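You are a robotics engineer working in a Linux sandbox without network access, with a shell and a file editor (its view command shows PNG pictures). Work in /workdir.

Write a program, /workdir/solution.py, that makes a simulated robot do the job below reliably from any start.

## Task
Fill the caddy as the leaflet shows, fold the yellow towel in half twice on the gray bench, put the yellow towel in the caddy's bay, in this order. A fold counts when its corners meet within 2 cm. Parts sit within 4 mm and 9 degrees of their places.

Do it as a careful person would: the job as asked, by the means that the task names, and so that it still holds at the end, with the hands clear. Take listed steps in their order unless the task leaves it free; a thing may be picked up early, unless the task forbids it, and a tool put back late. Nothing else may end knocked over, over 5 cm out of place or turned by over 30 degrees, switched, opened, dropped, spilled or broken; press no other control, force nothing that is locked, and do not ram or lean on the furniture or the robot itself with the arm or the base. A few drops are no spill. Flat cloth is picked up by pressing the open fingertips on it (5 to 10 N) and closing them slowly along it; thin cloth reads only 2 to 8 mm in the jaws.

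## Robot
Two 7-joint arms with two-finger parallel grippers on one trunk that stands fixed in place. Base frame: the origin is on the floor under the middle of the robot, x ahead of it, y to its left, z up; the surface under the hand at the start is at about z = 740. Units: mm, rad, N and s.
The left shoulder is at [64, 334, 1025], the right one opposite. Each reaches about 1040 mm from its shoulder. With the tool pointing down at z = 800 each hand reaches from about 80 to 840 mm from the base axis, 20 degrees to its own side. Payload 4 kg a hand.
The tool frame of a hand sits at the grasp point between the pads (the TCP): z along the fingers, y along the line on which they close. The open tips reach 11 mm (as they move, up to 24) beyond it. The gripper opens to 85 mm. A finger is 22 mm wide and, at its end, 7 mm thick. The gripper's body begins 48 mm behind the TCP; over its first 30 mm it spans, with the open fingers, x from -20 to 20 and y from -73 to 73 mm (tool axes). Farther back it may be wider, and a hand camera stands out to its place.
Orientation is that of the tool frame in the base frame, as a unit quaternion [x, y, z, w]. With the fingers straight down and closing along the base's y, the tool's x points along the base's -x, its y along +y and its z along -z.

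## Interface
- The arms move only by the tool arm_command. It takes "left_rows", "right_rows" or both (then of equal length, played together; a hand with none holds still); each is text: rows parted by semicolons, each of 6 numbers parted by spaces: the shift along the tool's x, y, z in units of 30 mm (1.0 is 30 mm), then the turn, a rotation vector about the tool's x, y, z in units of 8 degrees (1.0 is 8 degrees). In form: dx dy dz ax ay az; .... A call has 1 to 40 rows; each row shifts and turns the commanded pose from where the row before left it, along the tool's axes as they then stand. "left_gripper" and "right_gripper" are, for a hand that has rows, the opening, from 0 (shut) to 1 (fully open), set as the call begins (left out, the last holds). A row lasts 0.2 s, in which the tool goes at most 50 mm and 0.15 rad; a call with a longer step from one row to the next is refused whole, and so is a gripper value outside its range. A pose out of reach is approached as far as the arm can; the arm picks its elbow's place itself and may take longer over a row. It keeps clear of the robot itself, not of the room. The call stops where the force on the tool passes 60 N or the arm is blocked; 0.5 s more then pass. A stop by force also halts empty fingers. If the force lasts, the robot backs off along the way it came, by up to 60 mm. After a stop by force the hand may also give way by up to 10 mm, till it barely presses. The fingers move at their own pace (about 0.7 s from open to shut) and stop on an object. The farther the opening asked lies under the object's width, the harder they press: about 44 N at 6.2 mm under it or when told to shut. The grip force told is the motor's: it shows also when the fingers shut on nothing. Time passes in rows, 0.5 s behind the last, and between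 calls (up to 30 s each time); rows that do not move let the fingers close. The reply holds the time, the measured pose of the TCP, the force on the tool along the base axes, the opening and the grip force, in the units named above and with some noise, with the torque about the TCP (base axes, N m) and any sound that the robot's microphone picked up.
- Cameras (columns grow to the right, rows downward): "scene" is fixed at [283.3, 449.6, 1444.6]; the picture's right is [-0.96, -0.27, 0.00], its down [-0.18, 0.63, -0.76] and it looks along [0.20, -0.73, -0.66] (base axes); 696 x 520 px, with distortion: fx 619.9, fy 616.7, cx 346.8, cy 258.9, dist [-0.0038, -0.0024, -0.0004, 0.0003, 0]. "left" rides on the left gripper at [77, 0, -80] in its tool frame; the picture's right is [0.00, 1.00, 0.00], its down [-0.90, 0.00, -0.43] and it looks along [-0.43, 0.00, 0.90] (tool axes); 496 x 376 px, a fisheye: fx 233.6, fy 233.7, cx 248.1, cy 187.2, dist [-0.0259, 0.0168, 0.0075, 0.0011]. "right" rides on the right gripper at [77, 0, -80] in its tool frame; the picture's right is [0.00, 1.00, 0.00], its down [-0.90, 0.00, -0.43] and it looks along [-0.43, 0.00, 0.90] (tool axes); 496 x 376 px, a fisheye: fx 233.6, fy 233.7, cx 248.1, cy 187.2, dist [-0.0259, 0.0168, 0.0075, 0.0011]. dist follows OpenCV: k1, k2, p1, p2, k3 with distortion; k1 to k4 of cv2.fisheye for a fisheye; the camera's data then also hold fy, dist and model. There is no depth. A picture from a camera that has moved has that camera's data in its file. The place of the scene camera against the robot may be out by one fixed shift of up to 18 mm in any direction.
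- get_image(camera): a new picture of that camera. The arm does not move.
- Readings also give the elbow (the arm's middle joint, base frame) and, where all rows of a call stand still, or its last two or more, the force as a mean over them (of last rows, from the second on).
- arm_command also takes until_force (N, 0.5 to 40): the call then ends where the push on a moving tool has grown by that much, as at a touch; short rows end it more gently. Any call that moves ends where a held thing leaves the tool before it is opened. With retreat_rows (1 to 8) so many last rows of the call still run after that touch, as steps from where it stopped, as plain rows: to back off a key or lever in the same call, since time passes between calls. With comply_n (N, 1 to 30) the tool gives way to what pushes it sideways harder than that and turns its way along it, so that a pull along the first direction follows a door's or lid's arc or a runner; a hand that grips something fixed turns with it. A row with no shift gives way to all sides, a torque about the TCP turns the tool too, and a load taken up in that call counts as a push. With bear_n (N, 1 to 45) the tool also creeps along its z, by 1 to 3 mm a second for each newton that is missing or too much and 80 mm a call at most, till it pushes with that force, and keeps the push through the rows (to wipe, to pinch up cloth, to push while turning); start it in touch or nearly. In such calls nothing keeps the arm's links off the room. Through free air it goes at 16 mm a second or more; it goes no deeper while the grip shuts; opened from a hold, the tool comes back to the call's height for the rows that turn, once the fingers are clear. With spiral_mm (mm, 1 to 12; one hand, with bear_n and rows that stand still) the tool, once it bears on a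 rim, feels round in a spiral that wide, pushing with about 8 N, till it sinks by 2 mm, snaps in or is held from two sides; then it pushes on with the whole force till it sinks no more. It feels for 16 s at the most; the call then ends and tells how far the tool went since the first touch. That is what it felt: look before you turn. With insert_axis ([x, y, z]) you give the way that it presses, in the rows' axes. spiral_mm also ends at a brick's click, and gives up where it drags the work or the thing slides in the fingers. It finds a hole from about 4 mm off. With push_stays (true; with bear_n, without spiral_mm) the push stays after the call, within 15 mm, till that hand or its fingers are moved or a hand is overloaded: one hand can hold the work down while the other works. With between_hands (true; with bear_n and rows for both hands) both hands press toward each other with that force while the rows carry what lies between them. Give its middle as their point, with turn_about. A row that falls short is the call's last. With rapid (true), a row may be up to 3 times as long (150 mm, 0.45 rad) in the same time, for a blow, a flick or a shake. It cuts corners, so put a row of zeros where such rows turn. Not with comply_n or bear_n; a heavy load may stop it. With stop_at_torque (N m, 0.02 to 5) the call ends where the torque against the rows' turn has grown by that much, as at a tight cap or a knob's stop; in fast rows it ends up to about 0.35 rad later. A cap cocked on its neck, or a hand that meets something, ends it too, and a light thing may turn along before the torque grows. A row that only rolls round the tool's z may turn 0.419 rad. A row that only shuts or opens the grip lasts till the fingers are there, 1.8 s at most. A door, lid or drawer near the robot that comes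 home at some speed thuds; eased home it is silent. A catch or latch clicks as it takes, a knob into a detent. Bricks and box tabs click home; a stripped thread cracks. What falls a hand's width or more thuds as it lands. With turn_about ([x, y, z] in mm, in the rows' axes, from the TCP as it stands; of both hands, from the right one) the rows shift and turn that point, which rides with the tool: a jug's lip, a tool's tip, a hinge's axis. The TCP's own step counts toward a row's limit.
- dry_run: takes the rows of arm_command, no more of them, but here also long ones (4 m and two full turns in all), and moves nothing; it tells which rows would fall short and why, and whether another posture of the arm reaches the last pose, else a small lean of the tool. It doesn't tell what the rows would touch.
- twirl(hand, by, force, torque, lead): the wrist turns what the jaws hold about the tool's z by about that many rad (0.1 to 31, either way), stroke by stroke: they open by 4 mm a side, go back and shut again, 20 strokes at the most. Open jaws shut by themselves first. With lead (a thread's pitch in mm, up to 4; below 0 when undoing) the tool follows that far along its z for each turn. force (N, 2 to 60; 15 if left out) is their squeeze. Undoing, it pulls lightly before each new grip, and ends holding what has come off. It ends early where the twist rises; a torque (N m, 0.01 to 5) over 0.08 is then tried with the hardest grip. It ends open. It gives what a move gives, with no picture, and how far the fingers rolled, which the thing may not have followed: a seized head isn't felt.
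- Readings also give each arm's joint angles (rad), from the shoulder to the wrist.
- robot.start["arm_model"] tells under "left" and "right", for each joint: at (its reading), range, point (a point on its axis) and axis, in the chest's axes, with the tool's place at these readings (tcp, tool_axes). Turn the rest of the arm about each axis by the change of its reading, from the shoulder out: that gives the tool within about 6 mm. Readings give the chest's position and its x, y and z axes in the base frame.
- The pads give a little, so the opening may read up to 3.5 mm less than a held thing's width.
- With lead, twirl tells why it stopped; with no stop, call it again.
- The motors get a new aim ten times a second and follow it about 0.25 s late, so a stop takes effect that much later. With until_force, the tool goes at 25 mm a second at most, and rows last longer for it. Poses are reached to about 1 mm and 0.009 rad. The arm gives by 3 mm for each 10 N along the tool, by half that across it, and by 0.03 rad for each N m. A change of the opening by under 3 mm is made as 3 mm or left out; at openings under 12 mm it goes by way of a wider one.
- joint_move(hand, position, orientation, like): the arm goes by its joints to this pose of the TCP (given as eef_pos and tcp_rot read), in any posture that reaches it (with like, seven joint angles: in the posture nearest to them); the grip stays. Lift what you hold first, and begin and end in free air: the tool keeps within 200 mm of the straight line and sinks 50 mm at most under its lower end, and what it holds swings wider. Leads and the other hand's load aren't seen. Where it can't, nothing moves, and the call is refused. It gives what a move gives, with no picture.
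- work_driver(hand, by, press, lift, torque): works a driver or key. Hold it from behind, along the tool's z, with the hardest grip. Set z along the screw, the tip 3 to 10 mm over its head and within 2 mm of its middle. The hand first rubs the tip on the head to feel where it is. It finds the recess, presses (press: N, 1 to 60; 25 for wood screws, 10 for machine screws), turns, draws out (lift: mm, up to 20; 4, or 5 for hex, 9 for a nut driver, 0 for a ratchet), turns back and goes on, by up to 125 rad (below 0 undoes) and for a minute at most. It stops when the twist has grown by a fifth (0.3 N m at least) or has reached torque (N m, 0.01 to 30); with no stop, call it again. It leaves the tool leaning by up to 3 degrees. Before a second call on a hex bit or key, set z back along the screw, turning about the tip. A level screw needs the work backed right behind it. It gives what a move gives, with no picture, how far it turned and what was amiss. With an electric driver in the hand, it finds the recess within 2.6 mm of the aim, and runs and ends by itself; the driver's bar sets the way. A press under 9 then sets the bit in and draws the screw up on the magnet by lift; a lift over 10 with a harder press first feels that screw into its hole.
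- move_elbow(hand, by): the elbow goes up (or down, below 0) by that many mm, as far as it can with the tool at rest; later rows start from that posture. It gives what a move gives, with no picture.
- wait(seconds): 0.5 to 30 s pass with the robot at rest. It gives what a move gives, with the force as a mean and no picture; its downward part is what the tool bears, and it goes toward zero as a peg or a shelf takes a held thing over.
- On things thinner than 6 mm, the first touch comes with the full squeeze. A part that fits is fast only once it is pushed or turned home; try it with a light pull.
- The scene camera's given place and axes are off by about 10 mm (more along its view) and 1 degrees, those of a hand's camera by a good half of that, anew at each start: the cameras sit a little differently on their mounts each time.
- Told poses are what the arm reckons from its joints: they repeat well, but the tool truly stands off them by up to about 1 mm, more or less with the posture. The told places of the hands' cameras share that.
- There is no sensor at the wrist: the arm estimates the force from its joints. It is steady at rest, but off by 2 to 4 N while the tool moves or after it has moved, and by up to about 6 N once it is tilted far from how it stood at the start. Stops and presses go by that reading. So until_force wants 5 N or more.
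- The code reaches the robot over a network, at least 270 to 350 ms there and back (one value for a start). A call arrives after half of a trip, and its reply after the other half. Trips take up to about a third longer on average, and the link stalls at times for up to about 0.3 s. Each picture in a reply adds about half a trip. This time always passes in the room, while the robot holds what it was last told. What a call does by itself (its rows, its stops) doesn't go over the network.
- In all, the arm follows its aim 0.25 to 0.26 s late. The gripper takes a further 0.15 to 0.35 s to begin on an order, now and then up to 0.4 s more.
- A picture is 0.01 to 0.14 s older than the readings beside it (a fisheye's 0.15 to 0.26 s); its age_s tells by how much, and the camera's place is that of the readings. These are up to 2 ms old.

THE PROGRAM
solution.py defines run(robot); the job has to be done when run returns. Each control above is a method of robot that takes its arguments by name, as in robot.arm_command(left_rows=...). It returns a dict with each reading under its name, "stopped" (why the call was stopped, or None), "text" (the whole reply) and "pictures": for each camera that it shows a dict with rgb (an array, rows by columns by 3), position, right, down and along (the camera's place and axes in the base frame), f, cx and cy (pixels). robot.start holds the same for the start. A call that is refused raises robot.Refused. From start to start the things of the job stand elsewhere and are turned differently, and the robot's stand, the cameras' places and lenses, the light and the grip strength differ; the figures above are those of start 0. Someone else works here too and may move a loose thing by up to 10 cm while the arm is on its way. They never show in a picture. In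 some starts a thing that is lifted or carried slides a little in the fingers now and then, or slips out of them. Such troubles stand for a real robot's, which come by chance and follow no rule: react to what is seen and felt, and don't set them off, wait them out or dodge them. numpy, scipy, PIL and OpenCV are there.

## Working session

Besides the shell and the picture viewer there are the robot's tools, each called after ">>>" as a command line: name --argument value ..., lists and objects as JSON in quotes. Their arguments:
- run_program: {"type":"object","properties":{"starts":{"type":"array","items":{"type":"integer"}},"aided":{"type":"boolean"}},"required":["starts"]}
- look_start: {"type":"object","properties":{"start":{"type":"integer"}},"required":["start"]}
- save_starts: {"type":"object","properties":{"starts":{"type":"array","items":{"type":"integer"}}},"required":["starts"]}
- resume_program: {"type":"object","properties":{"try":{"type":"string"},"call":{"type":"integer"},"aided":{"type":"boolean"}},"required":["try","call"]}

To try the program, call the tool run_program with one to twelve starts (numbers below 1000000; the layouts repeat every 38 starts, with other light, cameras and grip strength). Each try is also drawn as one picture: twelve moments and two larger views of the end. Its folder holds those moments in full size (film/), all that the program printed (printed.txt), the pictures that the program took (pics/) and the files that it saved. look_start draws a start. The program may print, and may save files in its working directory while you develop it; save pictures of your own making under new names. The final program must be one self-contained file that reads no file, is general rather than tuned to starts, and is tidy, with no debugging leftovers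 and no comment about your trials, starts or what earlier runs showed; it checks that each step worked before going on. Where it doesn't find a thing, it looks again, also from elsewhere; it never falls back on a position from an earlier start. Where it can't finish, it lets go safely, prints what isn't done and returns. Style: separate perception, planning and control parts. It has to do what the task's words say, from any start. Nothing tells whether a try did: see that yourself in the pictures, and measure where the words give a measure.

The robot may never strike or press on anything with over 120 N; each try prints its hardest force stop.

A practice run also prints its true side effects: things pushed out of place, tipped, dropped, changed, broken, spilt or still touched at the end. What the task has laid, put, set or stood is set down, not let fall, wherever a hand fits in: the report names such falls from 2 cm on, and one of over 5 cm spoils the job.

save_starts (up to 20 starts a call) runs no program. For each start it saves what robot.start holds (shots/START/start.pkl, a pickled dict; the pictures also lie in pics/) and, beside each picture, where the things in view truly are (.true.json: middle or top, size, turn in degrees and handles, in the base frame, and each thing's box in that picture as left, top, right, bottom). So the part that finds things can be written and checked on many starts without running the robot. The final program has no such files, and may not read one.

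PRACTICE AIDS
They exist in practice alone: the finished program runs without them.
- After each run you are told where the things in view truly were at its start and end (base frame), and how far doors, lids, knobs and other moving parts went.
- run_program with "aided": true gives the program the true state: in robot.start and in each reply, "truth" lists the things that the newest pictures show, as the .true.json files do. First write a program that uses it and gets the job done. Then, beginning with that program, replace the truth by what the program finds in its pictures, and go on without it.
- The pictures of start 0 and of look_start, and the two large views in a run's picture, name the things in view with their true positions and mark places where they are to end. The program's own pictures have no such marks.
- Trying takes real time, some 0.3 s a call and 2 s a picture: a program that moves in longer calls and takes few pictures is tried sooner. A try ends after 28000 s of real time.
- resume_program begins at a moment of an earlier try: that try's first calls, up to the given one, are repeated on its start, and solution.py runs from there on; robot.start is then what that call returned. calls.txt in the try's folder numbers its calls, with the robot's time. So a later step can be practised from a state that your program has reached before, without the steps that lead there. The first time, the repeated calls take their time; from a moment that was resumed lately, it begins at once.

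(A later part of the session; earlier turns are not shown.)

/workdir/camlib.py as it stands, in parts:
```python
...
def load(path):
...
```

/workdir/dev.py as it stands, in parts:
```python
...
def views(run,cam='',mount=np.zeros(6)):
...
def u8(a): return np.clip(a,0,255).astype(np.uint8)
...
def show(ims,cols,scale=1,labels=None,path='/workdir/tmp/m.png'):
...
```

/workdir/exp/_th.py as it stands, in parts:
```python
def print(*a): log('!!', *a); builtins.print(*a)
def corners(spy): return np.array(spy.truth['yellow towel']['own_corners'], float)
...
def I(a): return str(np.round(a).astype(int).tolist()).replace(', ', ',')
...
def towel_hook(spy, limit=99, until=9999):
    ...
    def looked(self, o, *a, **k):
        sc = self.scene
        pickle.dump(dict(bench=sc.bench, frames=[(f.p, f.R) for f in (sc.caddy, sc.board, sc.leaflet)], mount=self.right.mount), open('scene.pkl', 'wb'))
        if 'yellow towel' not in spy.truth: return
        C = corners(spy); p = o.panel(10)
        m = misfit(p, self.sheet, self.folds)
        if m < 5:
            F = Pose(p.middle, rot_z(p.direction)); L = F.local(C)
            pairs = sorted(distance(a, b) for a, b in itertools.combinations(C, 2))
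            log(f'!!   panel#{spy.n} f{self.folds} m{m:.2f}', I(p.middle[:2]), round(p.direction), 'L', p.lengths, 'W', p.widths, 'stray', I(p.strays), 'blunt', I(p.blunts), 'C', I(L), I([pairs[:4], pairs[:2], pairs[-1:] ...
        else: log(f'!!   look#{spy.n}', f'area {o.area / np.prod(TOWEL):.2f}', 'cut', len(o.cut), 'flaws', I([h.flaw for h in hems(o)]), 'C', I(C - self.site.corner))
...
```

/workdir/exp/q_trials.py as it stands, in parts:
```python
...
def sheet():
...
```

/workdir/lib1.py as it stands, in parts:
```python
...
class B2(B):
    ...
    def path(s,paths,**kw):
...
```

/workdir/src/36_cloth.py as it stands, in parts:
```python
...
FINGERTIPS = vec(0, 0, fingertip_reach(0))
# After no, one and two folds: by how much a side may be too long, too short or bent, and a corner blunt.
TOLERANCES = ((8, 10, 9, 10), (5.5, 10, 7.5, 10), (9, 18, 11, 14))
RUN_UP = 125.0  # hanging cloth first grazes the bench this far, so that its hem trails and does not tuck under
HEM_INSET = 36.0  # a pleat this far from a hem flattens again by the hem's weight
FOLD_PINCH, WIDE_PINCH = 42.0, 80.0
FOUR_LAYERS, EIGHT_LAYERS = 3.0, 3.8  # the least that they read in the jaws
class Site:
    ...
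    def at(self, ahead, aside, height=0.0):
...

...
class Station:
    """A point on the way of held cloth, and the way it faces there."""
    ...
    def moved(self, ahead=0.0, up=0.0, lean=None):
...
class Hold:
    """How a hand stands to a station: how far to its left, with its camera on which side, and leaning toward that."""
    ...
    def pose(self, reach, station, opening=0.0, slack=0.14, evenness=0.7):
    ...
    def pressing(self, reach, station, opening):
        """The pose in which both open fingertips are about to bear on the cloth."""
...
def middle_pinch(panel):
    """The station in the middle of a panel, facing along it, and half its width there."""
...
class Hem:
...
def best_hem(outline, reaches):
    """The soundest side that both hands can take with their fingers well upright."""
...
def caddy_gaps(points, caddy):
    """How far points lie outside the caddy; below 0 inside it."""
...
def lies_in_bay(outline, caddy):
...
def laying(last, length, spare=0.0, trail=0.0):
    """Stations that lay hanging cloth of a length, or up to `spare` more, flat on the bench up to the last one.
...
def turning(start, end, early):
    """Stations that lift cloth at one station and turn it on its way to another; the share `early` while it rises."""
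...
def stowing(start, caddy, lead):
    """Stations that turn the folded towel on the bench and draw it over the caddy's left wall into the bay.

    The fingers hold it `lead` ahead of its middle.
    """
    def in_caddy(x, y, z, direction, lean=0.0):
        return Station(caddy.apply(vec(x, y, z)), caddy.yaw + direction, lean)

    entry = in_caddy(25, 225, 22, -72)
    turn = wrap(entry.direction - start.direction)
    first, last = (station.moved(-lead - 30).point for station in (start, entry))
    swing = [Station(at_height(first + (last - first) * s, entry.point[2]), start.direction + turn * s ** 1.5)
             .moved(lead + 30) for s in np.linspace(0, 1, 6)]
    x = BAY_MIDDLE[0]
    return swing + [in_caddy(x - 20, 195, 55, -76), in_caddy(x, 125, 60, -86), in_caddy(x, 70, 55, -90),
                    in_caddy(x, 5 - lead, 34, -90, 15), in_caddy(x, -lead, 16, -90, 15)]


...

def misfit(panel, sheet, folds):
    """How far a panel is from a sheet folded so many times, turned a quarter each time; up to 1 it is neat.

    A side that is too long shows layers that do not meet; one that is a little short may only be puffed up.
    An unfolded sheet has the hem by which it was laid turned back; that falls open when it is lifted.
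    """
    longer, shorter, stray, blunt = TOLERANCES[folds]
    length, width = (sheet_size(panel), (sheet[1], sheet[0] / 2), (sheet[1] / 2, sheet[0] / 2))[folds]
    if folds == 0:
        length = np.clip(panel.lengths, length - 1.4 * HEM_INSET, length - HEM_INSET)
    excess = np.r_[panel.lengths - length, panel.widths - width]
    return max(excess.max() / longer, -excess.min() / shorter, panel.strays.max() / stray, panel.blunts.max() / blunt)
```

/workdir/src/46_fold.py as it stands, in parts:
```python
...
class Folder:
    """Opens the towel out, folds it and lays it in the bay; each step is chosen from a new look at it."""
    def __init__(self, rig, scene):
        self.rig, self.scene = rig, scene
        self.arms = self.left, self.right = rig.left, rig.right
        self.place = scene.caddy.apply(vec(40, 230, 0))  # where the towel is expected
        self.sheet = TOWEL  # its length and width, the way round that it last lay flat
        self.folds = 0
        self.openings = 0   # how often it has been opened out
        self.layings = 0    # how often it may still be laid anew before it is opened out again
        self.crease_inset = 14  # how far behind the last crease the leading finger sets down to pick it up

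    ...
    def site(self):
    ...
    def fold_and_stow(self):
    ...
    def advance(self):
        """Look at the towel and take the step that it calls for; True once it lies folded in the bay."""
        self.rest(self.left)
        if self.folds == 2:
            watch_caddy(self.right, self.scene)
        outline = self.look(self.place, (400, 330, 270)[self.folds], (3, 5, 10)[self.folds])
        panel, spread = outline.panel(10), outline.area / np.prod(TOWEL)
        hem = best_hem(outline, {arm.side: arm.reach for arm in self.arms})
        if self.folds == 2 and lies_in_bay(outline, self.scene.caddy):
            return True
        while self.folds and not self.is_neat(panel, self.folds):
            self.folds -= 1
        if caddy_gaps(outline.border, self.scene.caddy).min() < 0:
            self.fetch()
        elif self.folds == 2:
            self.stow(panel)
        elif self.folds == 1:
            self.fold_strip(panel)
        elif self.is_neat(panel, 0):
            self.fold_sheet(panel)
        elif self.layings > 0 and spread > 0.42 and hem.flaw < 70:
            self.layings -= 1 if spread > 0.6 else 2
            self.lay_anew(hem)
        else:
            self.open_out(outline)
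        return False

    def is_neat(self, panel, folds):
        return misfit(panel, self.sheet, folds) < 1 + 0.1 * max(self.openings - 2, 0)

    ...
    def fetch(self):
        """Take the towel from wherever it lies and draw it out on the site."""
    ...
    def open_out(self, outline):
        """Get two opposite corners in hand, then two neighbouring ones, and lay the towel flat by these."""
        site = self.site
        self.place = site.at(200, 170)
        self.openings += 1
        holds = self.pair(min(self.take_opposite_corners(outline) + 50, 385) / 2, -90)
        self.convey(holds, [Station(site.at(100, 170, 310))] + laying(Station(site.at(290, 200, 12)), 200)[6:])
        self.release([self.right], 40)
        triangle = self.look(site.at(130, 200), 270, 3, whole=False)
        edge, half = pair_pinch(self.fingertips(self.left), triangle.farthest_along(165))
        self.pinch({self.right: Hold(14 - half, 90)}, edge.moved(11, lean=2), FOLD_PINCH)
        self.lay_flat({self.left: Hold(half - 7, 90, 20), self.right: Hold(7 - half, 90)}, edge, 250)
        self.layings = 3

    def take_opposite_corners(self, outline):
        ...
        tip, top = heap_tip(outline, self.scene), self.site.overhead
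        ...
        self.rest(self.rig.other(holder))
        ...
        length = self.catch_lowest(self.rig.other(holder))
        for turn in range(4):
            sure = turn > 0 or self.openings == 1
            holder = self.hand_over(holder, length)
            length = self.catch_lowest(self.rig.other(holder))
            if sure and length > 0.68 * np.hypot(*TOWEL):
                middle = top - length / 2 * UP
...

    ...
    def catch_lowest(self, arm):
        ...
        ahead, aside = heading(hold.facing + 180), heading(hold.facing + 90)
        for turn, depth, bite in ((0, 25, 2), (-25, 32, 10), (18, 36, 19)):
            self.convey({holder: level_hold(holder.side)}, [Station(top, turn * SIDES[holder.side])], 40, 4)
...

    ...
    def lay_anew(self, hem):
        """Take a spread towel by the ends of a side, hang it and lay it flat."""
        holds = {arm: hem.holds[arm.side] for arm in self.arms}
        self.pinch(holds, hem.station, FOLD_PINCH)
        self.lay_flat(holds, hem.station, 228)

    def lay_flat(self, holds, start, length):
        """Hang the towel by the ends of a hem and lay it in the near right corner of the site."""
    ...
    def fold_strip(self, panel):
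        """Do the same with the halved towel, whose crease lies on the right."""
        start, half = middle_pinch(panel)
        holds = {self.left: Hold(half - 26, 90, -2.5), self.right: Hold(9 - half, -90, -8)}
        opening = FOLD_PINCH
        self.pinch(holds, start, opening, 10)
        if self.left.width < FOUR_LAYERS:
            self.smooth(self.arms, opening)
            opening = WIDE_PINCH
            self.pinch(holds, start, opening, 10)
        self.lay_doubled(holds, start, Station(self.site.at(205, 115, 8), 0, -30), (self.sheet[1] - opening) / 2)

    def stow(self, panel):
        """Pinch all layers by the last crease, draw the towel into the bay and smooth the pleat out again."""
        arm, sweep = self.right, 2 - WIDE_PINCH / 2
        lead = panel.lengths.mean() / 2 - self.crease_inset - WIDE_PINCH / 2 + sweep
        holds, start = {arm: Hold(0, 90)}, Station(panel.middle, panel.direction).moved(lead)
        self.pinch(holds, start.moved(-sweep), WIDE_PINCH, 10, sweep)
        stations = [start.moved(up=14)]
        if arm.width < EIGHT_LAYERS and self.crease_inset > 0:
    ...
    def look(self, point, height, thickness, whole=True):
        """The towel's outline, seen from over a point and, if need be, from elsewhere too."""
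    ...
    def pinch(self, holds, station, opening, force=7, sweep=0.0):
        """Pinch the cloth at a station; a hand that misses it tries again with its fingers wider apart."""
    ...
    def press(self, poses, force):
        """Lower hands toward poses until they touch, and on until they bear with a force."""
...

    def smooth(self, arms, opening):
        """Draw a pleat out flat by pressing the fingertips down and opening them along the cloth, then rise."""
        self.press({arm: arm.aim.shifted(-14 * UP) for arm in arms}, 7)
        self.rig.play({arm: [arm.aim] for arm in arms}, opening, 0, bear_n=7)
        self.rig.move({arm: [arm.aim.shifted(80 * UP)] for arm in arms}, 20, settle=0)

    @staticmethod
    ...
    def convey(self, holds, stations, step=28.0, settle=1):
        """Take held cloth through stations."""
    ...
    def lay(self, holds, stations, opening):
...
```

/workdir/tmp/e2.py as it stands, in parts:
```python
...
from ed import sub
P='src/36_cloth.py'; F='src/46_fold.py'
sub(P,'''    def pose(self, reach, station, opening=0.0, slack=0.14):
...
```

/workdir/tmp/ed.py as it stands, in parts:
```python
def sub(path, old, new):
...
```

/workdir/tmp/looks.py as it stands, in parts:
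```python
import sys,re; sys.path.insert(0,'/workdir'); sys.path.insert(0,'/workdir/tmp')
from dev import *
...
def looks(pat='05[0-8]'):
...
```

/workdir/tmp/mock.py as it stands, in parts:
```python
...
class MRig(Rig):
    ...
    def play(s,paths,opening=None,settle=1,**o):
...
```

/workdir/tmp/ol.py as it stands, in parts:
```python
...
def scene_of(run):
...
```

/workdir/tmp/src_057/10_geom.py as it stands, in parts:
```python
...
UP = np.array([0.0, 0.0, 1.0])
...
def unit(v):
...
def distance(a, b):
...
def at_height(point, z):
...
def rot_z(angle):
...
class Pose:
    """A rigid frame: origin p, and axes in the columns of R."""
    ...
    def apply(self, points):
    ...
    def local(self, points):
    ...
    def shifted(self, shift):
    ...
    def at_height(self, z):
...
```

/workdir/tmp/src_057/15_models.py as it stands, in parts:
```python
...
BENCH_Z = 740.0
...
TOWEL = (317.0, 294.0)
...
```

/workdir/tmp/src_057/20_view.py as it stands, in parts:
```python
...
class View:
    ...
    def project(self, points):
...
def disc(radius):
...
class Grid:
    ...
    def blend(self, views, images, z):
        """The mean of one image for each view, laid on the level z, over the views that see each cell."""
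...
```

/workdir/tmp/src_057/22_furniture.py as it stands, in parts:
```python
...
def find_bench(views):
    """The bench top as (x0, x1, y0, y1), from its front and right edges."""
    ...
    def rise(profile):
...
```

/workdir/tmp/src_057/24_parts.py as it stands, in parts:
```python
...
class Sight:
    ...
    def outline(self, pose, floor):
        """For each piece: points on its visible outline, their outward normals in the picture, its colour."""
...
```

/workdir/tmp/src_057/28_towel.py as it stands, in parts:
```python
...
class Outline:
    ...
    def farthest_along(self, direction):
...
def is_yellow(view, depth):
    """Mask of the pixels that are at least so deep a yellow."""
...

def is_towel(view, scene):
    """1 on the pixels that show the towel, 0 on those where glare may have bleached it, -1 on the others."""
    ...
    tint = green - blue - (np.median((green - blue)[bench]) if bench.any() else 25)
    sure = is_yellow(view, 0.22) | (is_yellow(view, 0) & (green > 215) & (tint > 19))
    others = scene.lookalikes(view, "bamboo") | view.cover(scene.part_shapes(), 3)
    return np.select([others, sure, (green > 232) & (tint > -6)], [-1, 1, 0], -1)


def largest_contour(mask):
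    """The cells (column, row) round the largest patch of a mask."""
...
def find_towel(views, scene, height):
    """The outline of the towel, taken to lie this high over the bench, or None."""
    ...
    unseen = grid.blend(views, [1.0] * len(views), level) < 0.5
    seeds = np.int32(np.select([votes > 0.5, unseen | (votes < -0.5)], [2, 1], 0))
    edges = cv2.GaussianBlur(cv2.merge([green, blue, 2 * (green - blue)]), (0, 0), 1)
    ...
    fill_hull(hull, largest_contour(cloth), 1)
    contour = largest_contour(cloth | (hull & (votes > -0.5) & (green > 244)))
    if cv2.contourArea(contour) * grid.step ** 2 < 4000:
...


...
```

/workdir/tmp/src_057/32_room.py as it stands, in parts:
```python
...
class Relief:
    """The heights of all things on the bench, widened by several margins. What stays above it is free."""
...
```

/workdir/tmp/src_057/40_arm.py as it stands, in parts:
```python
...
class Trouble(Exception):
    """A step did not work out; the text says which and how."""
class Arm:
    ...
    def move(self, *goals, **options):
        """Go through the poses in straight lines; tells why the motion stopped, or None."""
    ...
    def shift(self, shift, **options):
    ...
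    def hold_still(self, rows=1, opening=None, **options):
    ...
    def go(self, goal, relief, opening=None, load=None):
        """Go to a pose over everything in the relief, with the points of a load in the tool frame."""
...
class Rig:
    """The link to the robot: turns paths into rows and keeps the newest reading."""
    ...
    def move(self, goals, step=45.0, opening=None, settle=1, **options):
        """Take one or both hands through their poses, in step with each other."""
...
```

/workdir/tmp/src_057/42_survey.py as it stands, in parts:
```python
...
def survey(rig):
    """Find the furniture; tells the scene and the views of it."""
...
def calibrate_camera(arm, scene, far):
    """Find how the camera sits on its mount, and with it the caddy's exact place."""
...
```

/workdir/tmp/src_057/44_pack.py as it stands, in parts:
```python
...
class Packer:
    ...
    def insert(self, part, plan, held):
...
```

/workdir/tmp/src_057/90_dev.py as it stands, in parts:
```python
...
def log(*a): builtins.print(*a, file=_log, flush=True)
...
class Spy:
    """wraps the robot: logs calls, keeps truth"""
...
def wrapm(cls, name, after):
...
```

```bash
cd /workdir; cp -r src tmp/src_058; cat > tmp/olall.py <<'E'
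import sys; sys.path.insert(0,'/workdir/tmp')
from looks import *
out={}
for run,n,sc,v in looks():
    o=find_towel([v],sc,4); out[run,n]=None if o is None else o.border
if sys.argv[1]=='save': pickle.dump(out,open('/workdir/tmp/olall.pkl','wb'))
else:
    old=pickle.load(open('/workdir/tmp/olall.pkl','rb'))
    from scipy.spatial import cKDTree as T
    for k,b in out.items():
        a=old[k]
        if a is None or b is None: print(k,a is None,b is None); continue
        d=max(T(a).query(b)[0].max(),T(b).query(a)[0].max())
        if d>2: print(k,round(d))
E
time python3 tmp/olall.py save
python3 - <<'E'
import sys; sys.path.insert(0,'/workdir/tmp')
from ed import sub
p='/workdir/src/28_towel.py'
sub(p,'''def is_towel(view, scene):''','''def glare(view):
    """Each pixel's green as a share of the picture's brightest, at which level sunlit things bleach out."""
    green = cv2.GaussianBlur(view.rgb[..., 1], (0, 0), 0.7)
    return green / np.percentile(green[view.clear > 0], 99.7)


def is_towel(view, scene):''')
sub(p,'(is_yellow(view, 0) & (green > 215) & (tint > 19))','(is_yellow(view, 0) & (glare(view) > 0.85) & (tint > 19))')
sub(p,'(green > 232) & (tint > -6)]','(glare(view) > 0.9) & (tint > -6)]')
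sub(p,'''    contour = largest_contour(cloth | (hull & (votes > -0.5) & (green > 244)))''','''    bleached = (votes > -0.5) & (grid.blend(views, [glare(view) for view in views], level) > 0.92)
    contour = largest_contour(cloth | (hull & bleached))''')
E
python3 tmp/olall.py cmp
```

```text
real	0m24.602s
user	0m24.792s
sys	0m0.924s
Traceback (most recent call last):
  File "<stdin>", line 4, in <module>
  File "/workdir/tmp/ed.py", line 3, in sub
    s=open(path).read(); assert s.count(old)==1,(path,old[:60],s.count(old)); open(path,'w').write(s.replace(old,new))
      ~~~~^^^^^^
FileNotFoundError: [Errno 2] No such file or directory: '/workdir//workdir/src/28_towel.py'
```

```bash
cd /workdir; cat tmp/ed.py; python3 - <<'E'
import sys; sys.path.insert(0,'/workdir/tmp')
from ed import sub
p='src/28_towel.py'
sub(p,'''def is_towel(view, scene):''','''def glare(view):
    """Each pixel's green as a share of the picture's brightest, at which level sunlit things bleach out."""
    green = cv2.GaussianBlur(view.rgb[..., 1], (0, 0), 0.7)
    return green / np.percentile(green[view.clear > 0], 99.7)


def is_towel(view, scene):''')
sub(p,'(is_yellow(view, 0) & (green > 215) & (tint > 19))','(is_yellow(view, 0) & (glare(view) > 0.85) & (tint > 19))')
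sub(p,'(green > 232) & (tint > -6)]','(glare(view) > 0.9) & (tint > -6)]')
sub(p,'''    contour = largest_contour(cloth | (hull & (votes > -0.5) & (green > 244)))''','''    bleached = (votes > -0.5) & (grid.blend(views, [glare(view) for view in views], level) > 0.92)
    contour = largest_contour(cloth | (hull & bleached))''')
E
python3 tmp/olall.py cmp
```

```text
def sub(path, old, new):
    path='/workdir/'+path
    s=open(path).read(); assert s.count(old)==1,(path,old[:60],s.count(old)); open(path,'w').write(s.replace(old,new))
('054_start39', 22) 2
('054_start39', 125) 2
('054_start42', 20) 8
('054_start46', 20) 2
('054_start46', 57) 2
('054_start54', 76) 11
('056_start48', 22) 9
('056_start51', 20) 4
('056_start59', 20) 8
('056_start59', 66) 3
('056_start59', 88) 2
('056_start59', 193) 3
('057_start48', 20) 2
('057_start48', 22) 3
('057_start51', 191) 2
('057_start59', 20) 7
('057_start59', 71) 3
('057_start59', 229) 3
('058_start42', 191) 2
('058_start42', 209) 5
('058_start45', 20) 15
('058_start45', 57) 3
('058_start45', 72) 12
('058_start45', 87) 18
('058_start45', 135) 10
('058_start45', 151) 22
('058_start45', 169) 62
('058_start45', 217) 15
('058_start45', 232) 144
('058_start46', 20) 2
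('058_start46', 54) 3
('058_start59', 20) 7
('058_start59', 220) 4
```

```bash
cd /workdir; cat > tmp/ol2.py <<'E'
import sys; sys.path.insert(0,'/workdir/tmp')
from ol import *
old=pickle.load(open('/workdir/tmp/olall.pkl','rb')); ims=[];L=[]
for a in sys.argv[1:]:
    run,n=a.split(':'); n=int(n)
    sc,m=scene_of(run); v=[v for v in views(run,'right',m) if v.n==n][0]; o=find_towel([v],sc,4); zoom=1.6
    px=v.project(at_height(o.middle,740)); x0,y0=int(np.clip(px[0]-120,0,256)),int(np.clip(px[1]-110,0,156))
    im=cv2.resize(u8(v.rgb)[y0:y0+220,x0:x0+240],None,fx=zoom,fy=zoom,interpolation=cv2.INTER_CUBIC)
    f=lambda p:np.int32((v.project(p)-(x0,y0)+0.5)*zoom)
    cv2.polylines(im,[f(old[run,n]+4*UP)],True,(0,0,255),1); cv2.polylines(im,[f(o.border+4*UP)],True,(255,0,0),1); ims.append(im); L.append(a)
show(ims,4,1,L)
E
python3 tmp/ol2.py 058_start45:232 058_start45:169 058_start45:151 058_start45:87 058_start45:20 054_start54:76 056_start48:22 056_start59:20 054_start42:20 058_start42:209 058_start59:220 056_start59:88
```

```text
(no output)
```

View /workdir/tmp/m.png

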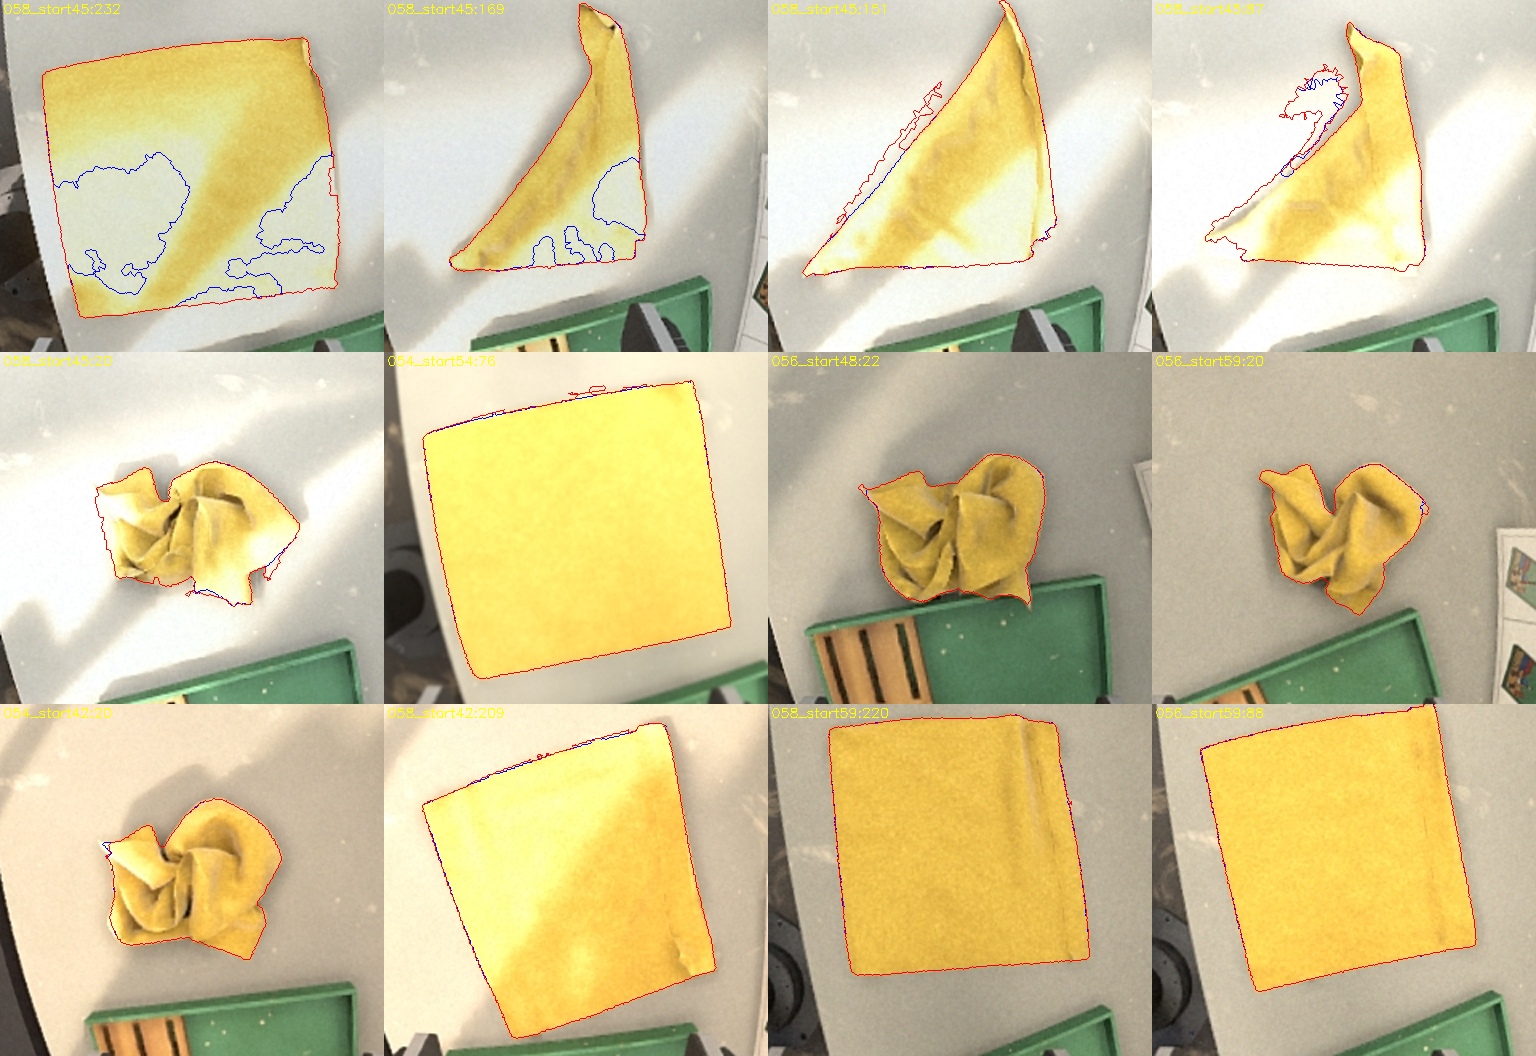

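```bash
cd /workdir; python3 - <<'E'
import sys; sys.path.insert(0,'/workdir/tmp')
from ed import sub
p='src/28_towel.py'
sub(p,'np.select([votes > 0.5, unseen | (votes < -0.5)], [2, 1], 0))','np.select([cv2.erode(votes, disc(2)) > 0.5, unseen | (votes < -0.5)], [2, 1], 0))')
sub(p,'''    contour = largest_contour(cloth | (hull & bleached))''','''    contour = largest_contour(cloth | (hull & cv2.morphologyEx(hull & (cloth | bleached), cv2.MORPH_OPEN, disc(5))))''')
E
python3 tmp/olall.py cmp | tr '\n' ' '; python3 tmp/ol2.py 058_start45:232 058_start45:169 058_start45:151 058_start45:87 058_start45:20 054_start54:76 056_start48:22 058_start45:135 054_start42:20 058_start42:209 058_start45:217 058_start45:72
```

```text
('054_start39', 20) 4 ('054_start39', 22) 6 ('054_start39', 36) 3 ('054_start39', 82) 2 ('054_start39', 109) 2 ('054_start39', 236) 2 ('054_start42', 20) 9 ('054_start42', 67) 10 ('054_start42', 81) 3 ('054_start54', 76) 4 ('054_start54', 128) 7 ('056_start41', 20) 5 ('056_start41', 22) 9 ('056_start41', 33) 3 ('056_start41', 192) 4 ('056_start48', 20) 3 ('056_start48', 22) 2 ('056_start48', 165) 3 ('056_start48', 211) 2 ('056_start51', 20) 5 ('056_start51', 22) 11 ('056_start51', 36) 2 ('056_start59', 20) 7 ('056_start59', 66) 2 ('056_start59', 206) 3 ('057_start41', 20) 4 ('057_start41', 22) 6 ('057_start41', 68) 3 ('057_start41', 86) 6 ('057_start48', 20) 2 ('057_start48', 22) 3 ('057_start48', 34) 2 ('057_start51', 20) 7 ('057_start51', 22) 11 ('057_start51', 128) 2 ('057_start51', 191) 3 ('057_start59', 20) 5 ('057_start59', 71) 3 ('057_start59', 89) 6 ('058_start42', 20) 10 ('058_start42', 158) 2 ('058_start42', 209) 3 ('058_start45', 20) 27 ('058_start45', 72) 5 ('058_start45', 87) 62 ('058_start45', 135) 83 ('058_start45', 151) 12 ('058_start45',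 169) 62 ('058_start45', 217) 14 ('058_start45', 232) 143 ('058_start46', 20) 3 ('058_start46', 54) 2 ('058_start46', 69) 6 ('058_start46', 102) 2 ('058_start46', 147) 2 ('058_start46', 165) 2 ('058_start46', 183) 3 ('058_start59', 20) 6 ('058_start59', 91) 3 ('058_start59', 185) 2 
```

View /workdir/tmp/m.png

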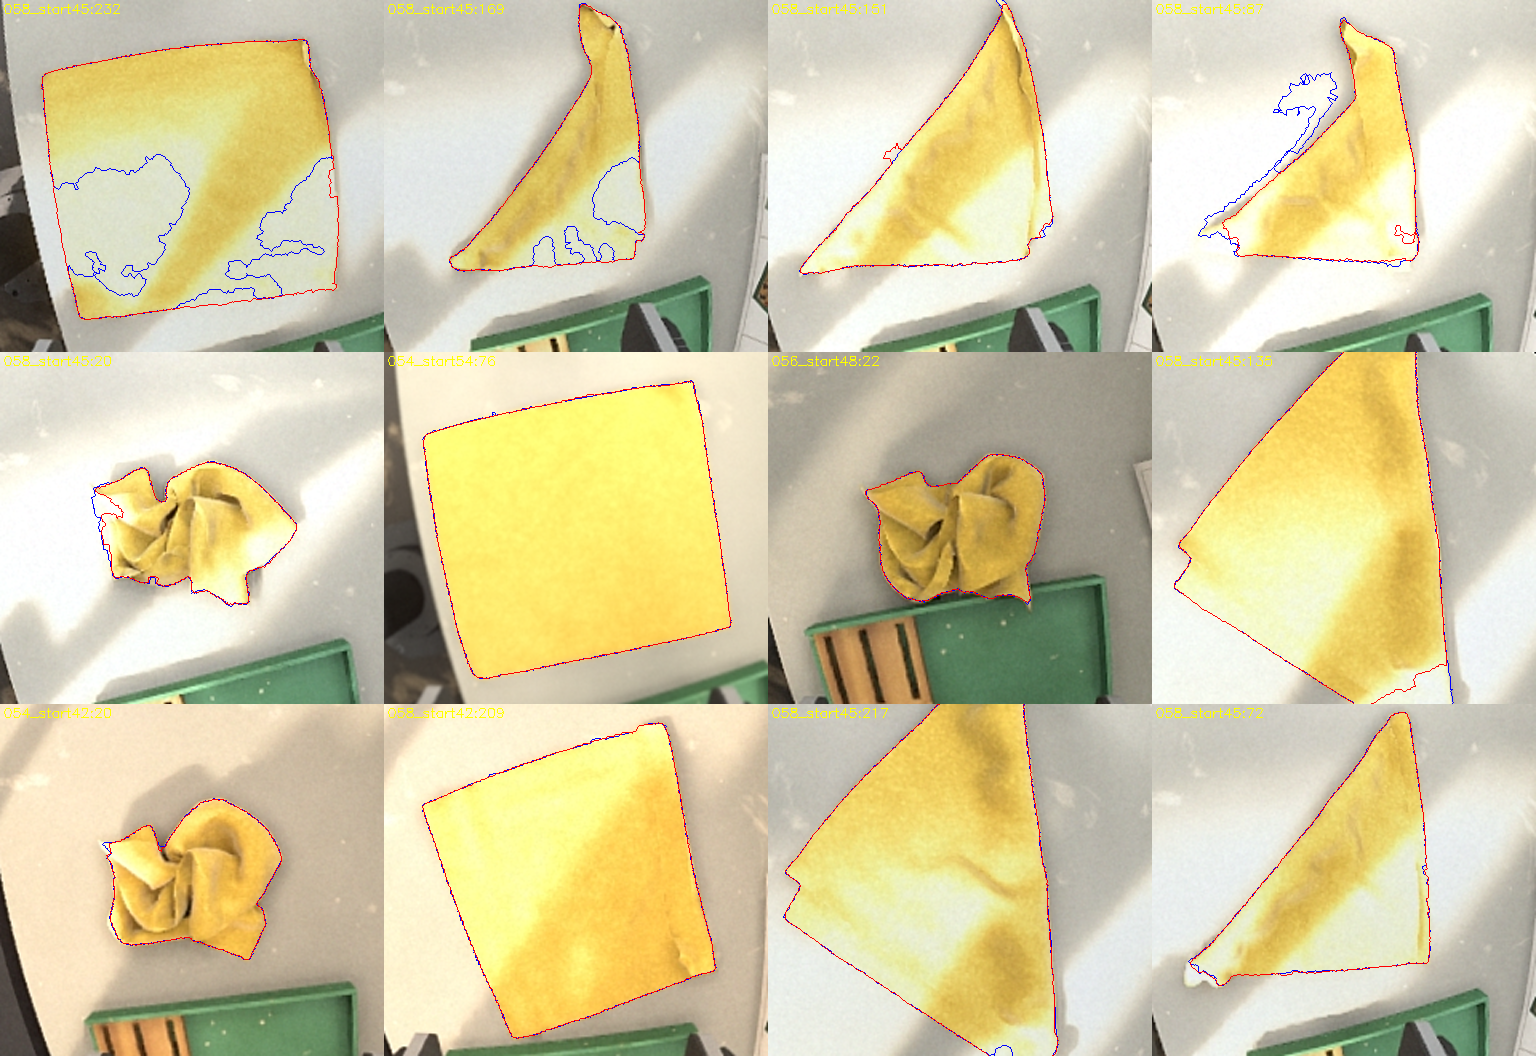

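```bash
cd /workdir; python3 - <<'E'
import sys; sys.path.insert(0,'/workdir/tmp')
from ed import sub
p='src/46_fold.py'
sub(p,'''        self.folds = 0
        self.openings = 0 ''','''        self.flap = 0.0     # how much of its far end was turned back in laying it
        self.folds = 0
        self.openings = 0 ''')
sub(p,'''        outline = self.look(self.place, (400, 330, 270)[self.folds], (3, 5, 10)[self.folds])
        panel, spread = outline.panel(10), outline.area / np.prod(TOWEL)
        hem = best_hem(outline, {arm.side: arm.reach for arm in self.arms})
        if self.folds == 2 and lies_in_bay(outline, self.scene.caddy):
            return True
''','''        outline, caddy = self.look(self.place, (400, 330, 270)[self.folds], (3, 5, 11)[self.folds]), self.scene.caddy
        if self.folds == 2 and lies_in_bay(outline, caddy) and self.is_neat(outline.panel(caddy.yaw - 90), 2, 1.4):
            return True
        panel, hem = outline.panel(10), best_hem(outline, {arm.side: arm.reach for arm in self.arms})
''')
sub(p,'''        if caddy_gaps(outline.border, self.scene.caddy).min() < 0:''','''        if caddy_gaps(outline.border, caddy).min() < 0:''')
sub(p,'''        elif self.layings > 0 and spread > 0.42 and hem.flaw < 70:
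            self.layings -= 1 if spread > 0.6 else 2
''','''        elif self.layings and outline.area > 0.58 * np.prod(TOWEL) and hem.flaw < 70:
''')
sub(p,'''    def is_neat(self, panel, folds):
        return misfit(panel, self.sheet, folds) < 1 + 0.1 * max(self.openings - 2, 0)''','''    def is_neat(self, panel, folds, limit=1.0):
        return misfit(panel, self.sheet, folds, self.flap) < limit + 0.1 * max(self.openings - 2, 0)''')
sub(p,'triangle.farthest_along(165))','triangle.farthest_along(195))')
sub(p,'''        self.pinch({self.right: Hold(14 - half, 90)}, edge.moved(11, lean=2), FOLD_PINCH)
        self.lay_flat({self.left: Hold(half - 7, 90, 20), self.right: Hold(7 - half, 90)}, edge, 250)
        self.layings = 3''','''        holds = {self.left: Hold(half - 7, 90, 20), self.right: Hold(7 - half, 90)}
        self.pinch({self.right: holds[self.right]}, edge.moved(11, lean=2), FOLD_PINCH)
        self.lay_flat(holds, edge, 250)
        self.flap, self.layings = 0.0, 3''')
sub(p,'''        for turn in range(4):
            sure = turn > 0 or self.openings == 1
''','''        for share in (0.75, 0.7, 0.68, 0.68):
''')
sub(p,'if sure and length > 0.68 * np.hypot(*TOWEL):','if length > share * np.hypot(*TOWEL):')
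sub(p,'''        holds = {arm: hem.holds[arm.side] for arm in self.arms}
''','''        holds = {arm: hem.holds[arm.side] for arm in self.arms}
        self.flap, self.layings = HEM_INSET, self.layings - 1
''')
sub(p,'''        """Do the same with the halved towel, whose crease lies on the right."""
        start, half = middle_pinch(panel)
        holds = {self.left: Hold(half - 26, 90, -2.5), self.right: Hold(9 - half, -90, -8)}
        opening = FOLD_PINCH
        self.pinch(holds, start, opening, 10)
        if self.left.width < FOUR_LAYERS:
            self.smooth(self.arms, opening)
            opening = WIDE_PINCH
            self.pinch(holds, start, opening, 10)
        self.lay_doubled(holds, start, Station(self.site.at(205, 115, 8), 0, -30), (self.sheet[1] - opening) / 2)
''','''        """Do the same with the halved towel, whose crease lies on the right.

        Pinching the crease first raises a ridge in both layers, by which the left hand then gets the lower one too.
        """
        start, half = middle_pinch(panel)
        holds = {self.left: Hold(half - 26, 90, -2.5), self.right: Hold(9 - half, -90, -8)}
        self.pinch({self.right: holds[self.right]}, start, FOLD_PINCH, 10)
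        for _ in range(3):
            self.pinch({self.left: holds[self.left]}, start, RIDGE_PINCH, 10)
            if self.left.width >= FOUR_LAYERS:
                break
            self.smooth(self.left, RIDGE_PINCH)
            self.right.shift(15 * UP)
        else:
            self.folds = 0
            raise Trouble("the left hand did not get both layers")
        self.lay_doubled(holds, start, Station(self.site.at(205, 115, 8), 0, -30), (self.sheet[1] - FOLD_PINCH) / 2)
''')
sub(p,'''    def smooth(self, arms, opening):
        """Draw a pleat out flat by pressing the fingertips down and opening them along the cloth, then rise."""
        self.press({arm: arm.aim.shifted(-14 * UP) for arm in arms}, 7)
        self.rig.play({arm: [arm.aim] for arm in arms}, opening, 0, bear_n=7)
        self.rig.move({arm: [arm.aim.shifted(80 * UP)] for arm in arms}, 20, settle=0)
''','''    def smooth(self, arm, opening):
        """Draw a pleat out flat by pressing the fingertips down and opening them along the cloth, then rise."""
        self.press({arm: arm.aim.shifted(-14 * UP)}, 7)
        arm.hold_still(1, opening, bear_n=7)
        arm.shift(70 * UP, step=20, settle=0)
''')
p='src/36_cloth.py'
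sub(p,'(9, 18, 11, 14))','(7.5, 15, 9, 11))')
sub(p,'FOLD_PINCH, WIDE_PINCH = 42.0, 80.0','RIDGE_PINCH, FOLD_PINCH, WIDE_PINCH = 37.0, 42.0, 80.0')
sub(p,'in_caddy(x, 5 - lead, 34, -90, 15), in_caddy(x, -lead, 16, -90, 15)]','in_caddy(x, -11 - lead, 34, -90, 15), in_caddy(x, -16 - lead, 16, -90, 15)]')
sub(p,'def misfit(panel, sheet, folds):','def misfit(panel, sheet, folds, flap):')
sub(p,'An unfolded sheet has the hem by which it was laid turned back; that falls open when it is lifted.','An unfolded sheet may have a flap turned back, which falls open when it is lifted.')
sub(p,'length - 1.4 * HEM_INSET, length - HEM_INSET)','length - 1.4 * flap, length - flap)')
sub('src/46_fold.py','((0, 25, 2), (-25, 32, 10)','((0, 25, 5), (-25, 32, 11)')
sub('exp/_th.py','misfit(p, self.sheet, self.folds)','misfit(p, self.sheet, self.folds, self.flap)')
E
cat > exp/lab6.py <<'E'
LIMIT = 540
def run(robot):
    spy = Spy(robot); rig = Rig(spy)
    def rel(self, tag, direction, pic=False):
        mid = (self.left.pose.apply(FINGERTIPS) + self.right.pose.apply(FINGERTIPS)) / 2
        log(f'!!     {tag}#{spy.n} w{self.left.width}/{self.right.width}', I(Pose(at_height(mid, BENCH_Z), rot_z(direction)).local(corners(spy))))
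        if pic: self.left.look()
    def hang(self, tag):
        l, r = self.left.pose.apply(FINGERTIPS), self.right.pose.apply(FINGERTIPS); C = corners(spy) - (l + r) / 2
        o = np.argsort(C[:, 2]); lo = o[:2][np.argsort(-C[o[:2], 1])]; hi = o[2:][np.argsort(-C[o[2:], 1])]
        log(f'!!     {tag}#{spy.n} d{distance(l, r):.0f} w{self.left.width}/{self.right.width} top', I(C[hi]), 'low', I(C[lo]))
    wrapm(Folder, 'tauten', lambda self, r: hang(self, 'taut'))
    def lay_doubled(self, holds, start, last, length):
        stations = laying(last, length, trail=25)
        self.folds, self.layings = self.folds + 1, 0
        rel(self, 'pinched', start.direction)
        self.convey(holds, turning(start, stations[0], 0) + stations[:5]); rel(self, 'hang', last.direction)
        self.place = at_height(last.moved(-length / 2).point, BENCH_Z)
        self.lay(holds, stations[6:], 16)
    Folder.lay_doubled = lay_doubled
    neat = Folder.is_neat
    Folder.is_neat = lambda self, panel, folds, limit=1.0: neat(self, panel, folds, 1.8 if folds else 1.0)
    gat = Folder.gather
    def gather(self, poses, opening, *a):
        if opening == RIDGE_PINCH: rel(self, 'ridge', 28, True)
        gat(self, poses, opening, *a)
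    Folder.gather = gather
    own = lambda self: I(Pose(self.right.pose.apply(FINGERTIPS), rot_z(self.right.pose.yaw - 90)).local(corners(spy)))
    unp = Folder.unpleat
    def unpleat(self, holds, stations):
        log(f'!!     held#{spy.n} w{self.right.width}/{self.right.grip_force:.0f}', spread(spy), own(self))
        unp(self, holds, stations); log(f'!!     unpleated#{spy.n}', spread(spy), own(self))
    Folder.unpleat = unpleat
    sto = Folder.stow
    def stow(self, panel):
        C = corners(spy); top = C[C[:, 2].argmax()]; arm = self.right
        if top[2] > BENCH_Z + 11:
            st = Station(at_height(top + 8 * unit(panel.middle - top), BENCH_Z), panel.direction); h = Hold(0, 90)
            arm.go(h.pose(arm.reach, st.moved(up=60)), Relief(self.scene), 0)
            self.press({arm: h.pressing(arm.reach, st, 0)}, 12); arm.hold_still(8, bear_n=12); z = corners(spy)[:, 2] - BENCH_Z
            arm.shift(60 * UP, settle=3); log('!!     patted', I(C[:, 2] - BENCH_Z), I(z), I(corners(spy)[:, 2] - BENCH_Z), spread(spy))
        sto(self, panel)
    Folder.stow = stow
    wrapm(Folder, 'smooth', lambda self, r, arm, op: rel(self, 'smoothed', 28))
    towel_hook(spy, 30, LIMIT)
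    try:
        scene, views = survey(rig); folder = Folder(rig, scene)
        calibrate_camera(rig.right, scene, views); scene.bench = find_bench(views); log('> mount', rig.right.mount.round(2).tolist())
        while True:
            folder.fold_and_stow(); print('DONE', spread(spy), I(scene.caddy.local(corners(spy))))
            panel = folder.look(folder.place, 270, 11).panel(scene.caddy.yaw - 90); log('!!   bay L', panel.lengths, 'W', panel.widths, I(panel.strays), I(panel.blunts))
            if spy.last['time'] > LIMIT - 190: break
            folder.fetch()
    except (Trouble, Enough) as t: print('FAILED', t)
E
./build.sh _th lab6; cat tmp/mock.py | head -70
```

```text
2958 solution.py
TWICE run
import sys; sys.path.insert(0,'/workdir')
from dev import *
def segd(a,b,c,d):
    s=np.linspace(0,1,12)[:,None]; return np.linalg.norm((a+(b-a)*s)[:,None]-(c+(d-c)*s)[None],axis=2).min()
def links(reach,pose):
    w=pose.p-reach.hand*pose.R[:,2]; t=w-reach.shoulder; d=min(np.linalg.norm(t),734.9); al=unit(t)
    rise=np.arccos((reach.upper**2+d*d-reach.fore**2)/(2*reach.upper*d)); e=reach.shoulder+reach.upper*(np.cos(rise)*al+np.sin(rise)*unit(UP-al*al[2]))
    return [(reach.shoulder,e,55),(e,w,50),(w,pose.backed(110).p,46),(pose.backed(110).p,pose.p,20),(pose.apply(vec(40,0,-105)),pose.apply(vec(80,0,-105)),22)]
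class Fake(Outline):
    def __init__(s,corners):
        c=np.array(corners); b=np.vstack([np.linspace(p,q,int(distance(p,q)/1.5),endpoint=False) for p,q in zip(c,np.roll(c,-1,0))])
        Outline.__init__(s,b,[])
        assert s.area>0
def rect(c,d,l,w): return Fake([c+rot_z(d)@vec(a*l/2,b*w/2,0) for a,b in ((1,1),(-1,1),(-1,-1),(1,-1))])
class MRig(Rig):
    def __init__(s,st):
        class R: pass
        R.start=st; s.robot=R; s.reading=dict(st); s.left,s.right=Arm(s,'left'),Arm(s,'right'); s.tag=''; s.stats={}
        for a in (s.left,s.right): s.put(a,PARKED[a.side],a.reach.posture([PARKED[a.side]])[0][0]); s.reading[a.side+'_finger_force']=40; s.reading[a.side+"_width"]=4
    def put(s,a,p,q):
        s.reading.update({a.side+'_eef_pos':p.p,a.side+'_tcp_rot':Rotation.from_matrix(p.R).as_quat(),a.side+'_joint angles':q,a.side+'_elbow':[0,0,2000]}); a.aim=p
    def play(s,paths,opening=None,settle=1,**o):
        st=s.stats.setdefault(s.tag,[9,999,0,0]); n=len(next(iter(paths.values()))); st[3]+=0.2*(n+settle)+1
        if o.get('until_force')==6: n=max(1,n//3)
        for k in range(n):
            for a,path in paths.items():
                sl,q=a.reach.follow([path[k]],a.joints); old=st[0]; st[0]=min(st[0],sl); s.put(a,path[k],q)
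                if sl<0<=old: print('  SLACK',s.tag,sys._getframe(2).f_code.co_name,sys._getframe(3).f_code.co_name,a.side,k,n,path[k].p,path[k].R[:,2],round(path[k].yaw),q)
                if 'bear_n' in o: st[2]=max(st[2],np.degrees(np.arccos(-path[k].R[2,2])))
            oc=st[1]
            if k%2==0: st[1]=min(st[1],min(segd(a,b,c,d)-r-r2 for a,b,r in links(s.left.reach,s.left.aim) for c,d,r2 in links(s.right.reach,s.right.aim)))
            if st[1]<10<=oc: print('  CLEAR',s.tag,sys._getframe(2).f_code.co_name,k,n,s.left.aim.p,s.left.aim.R[:,2],s.right.aim.p,s.right.aim.R[:,2])
Arm.look=lambda s:None
def regroup(s,goal,onward=None): print('REGROUP',s.side,s.rig.tag); s.rig.put(s,goal,s.reach.posture([goal])[0][0])
Arm.regroup=regroup
Q=[]
LL=[]
import dev; dev.hanging_length=lambda v,t: np.clip(LL[-1]+19,200,400); dev.hanging_tip=lambda v,top,b: top-vec(20,10,LL.pop()); dev.find_towel=lambda *a: Q.pop(0)()
def sim(i,swap=False):
    rig=MRig(pickle.load(open(f'shots/{i}/start.pkl','rb'))); be=bench_true(i); C=caddy_true(i)
    if i==21: be=(395,1175,-810,570)
    if i==24: be=(245,1025,-910,470)
    sc=Scene(be,C,Pose([500,-700,740]),Pose([be[0]+570,be[2]+690,740])); F=Folder(rig,sc); S=F.site
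    A,B=TOWEL[::-1] if not swap else TOWEL
    tw=at_height(truth0(i)['yellow towel']['centre'],740)
    rig.tag='fetch'; Q[:]=[lambda:rect(tw,30,150,150)]; F.fetch()
    for tag,shape in (('openR',[S.at(330,60),S.at(240,210),S.at(110,200),S.at(170,70)]),('openL',[S.at(330,160),S.at(240,410),S.at(110,200),S.at(170,170)])):
        rig.tag=tag; F.rest(F.left); Q[:]=[lambda:Fake([S.at(290,390),S.at(80,180),S.at(290,0)])]; LL[:]=[380,100,100,200,100,100]
        F.openings=0; F.open_out(Fake(shape))
    for k in range(2):
        rig.tag='relay'+'NRF'[k]; Q[:]=[lambda:0]*9; Q[0]=lambda:rect(F.place,0,A,B); F.rest(F.left); o=F.look(F.place,400,3); F.lay_anew(list(hems(o))[k])
    for tag,d,l,w in (('fold1',0,A-36,B),('fold2',28,B,A/2),('stow',0,B/2,A/2),('end',-90,B/2,A/2)):
        rig.tag=tag; Q[0]=lambda:rect(F.place,d,l,w); F.advance()
    print(i,S.corner[:2].round(),' '.join(f'{k} {v[0]:.2f}/{v[1]:.0f}/{v[2]:.0f}' for k,v in rig.stats.items()), [round(v[3]) for v in rig.stats.values()] if i==3 else '')
for f in [0]:
    dev.watch_caddy=lambda *a:0
    for i in eval(sys.argv[1]): sim(i,len(sys.argv)>2)
```

```bash
cd /workdir; sed -i 's/F.openings=0; F.open_out/F.openings=0; F.open_out/; s/LL\[:\]=\[380,100,100,200,100,100\]/LL[:]=[380,100,100,200,100,100]/' tmp/mock.py; timeout 200 python3 tmp/mock.py 21,20 2>&1 | tail -12
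```

```text
21 [395.  68.] fetch 0.14/185/0 openR 0.04/48/2 openL 0.04/48/2 relayN 0.14/138/0 relayR 0.06/15/15 fold1 0.15/58/0 fold2 0.02/44/11 stow 0.09/106/15 end 0.85/544/0 
20 [280. -70.] fetch 0.15/180/0 openR 0.18/57/2 openL 0.18/57/2 relayN 0.20/118/0 relayR 0.19/68/0 fold1 0.17/127/0 fold2 0.24/41/8 stow 0.44/90/15 end 0.78/550/0 
```

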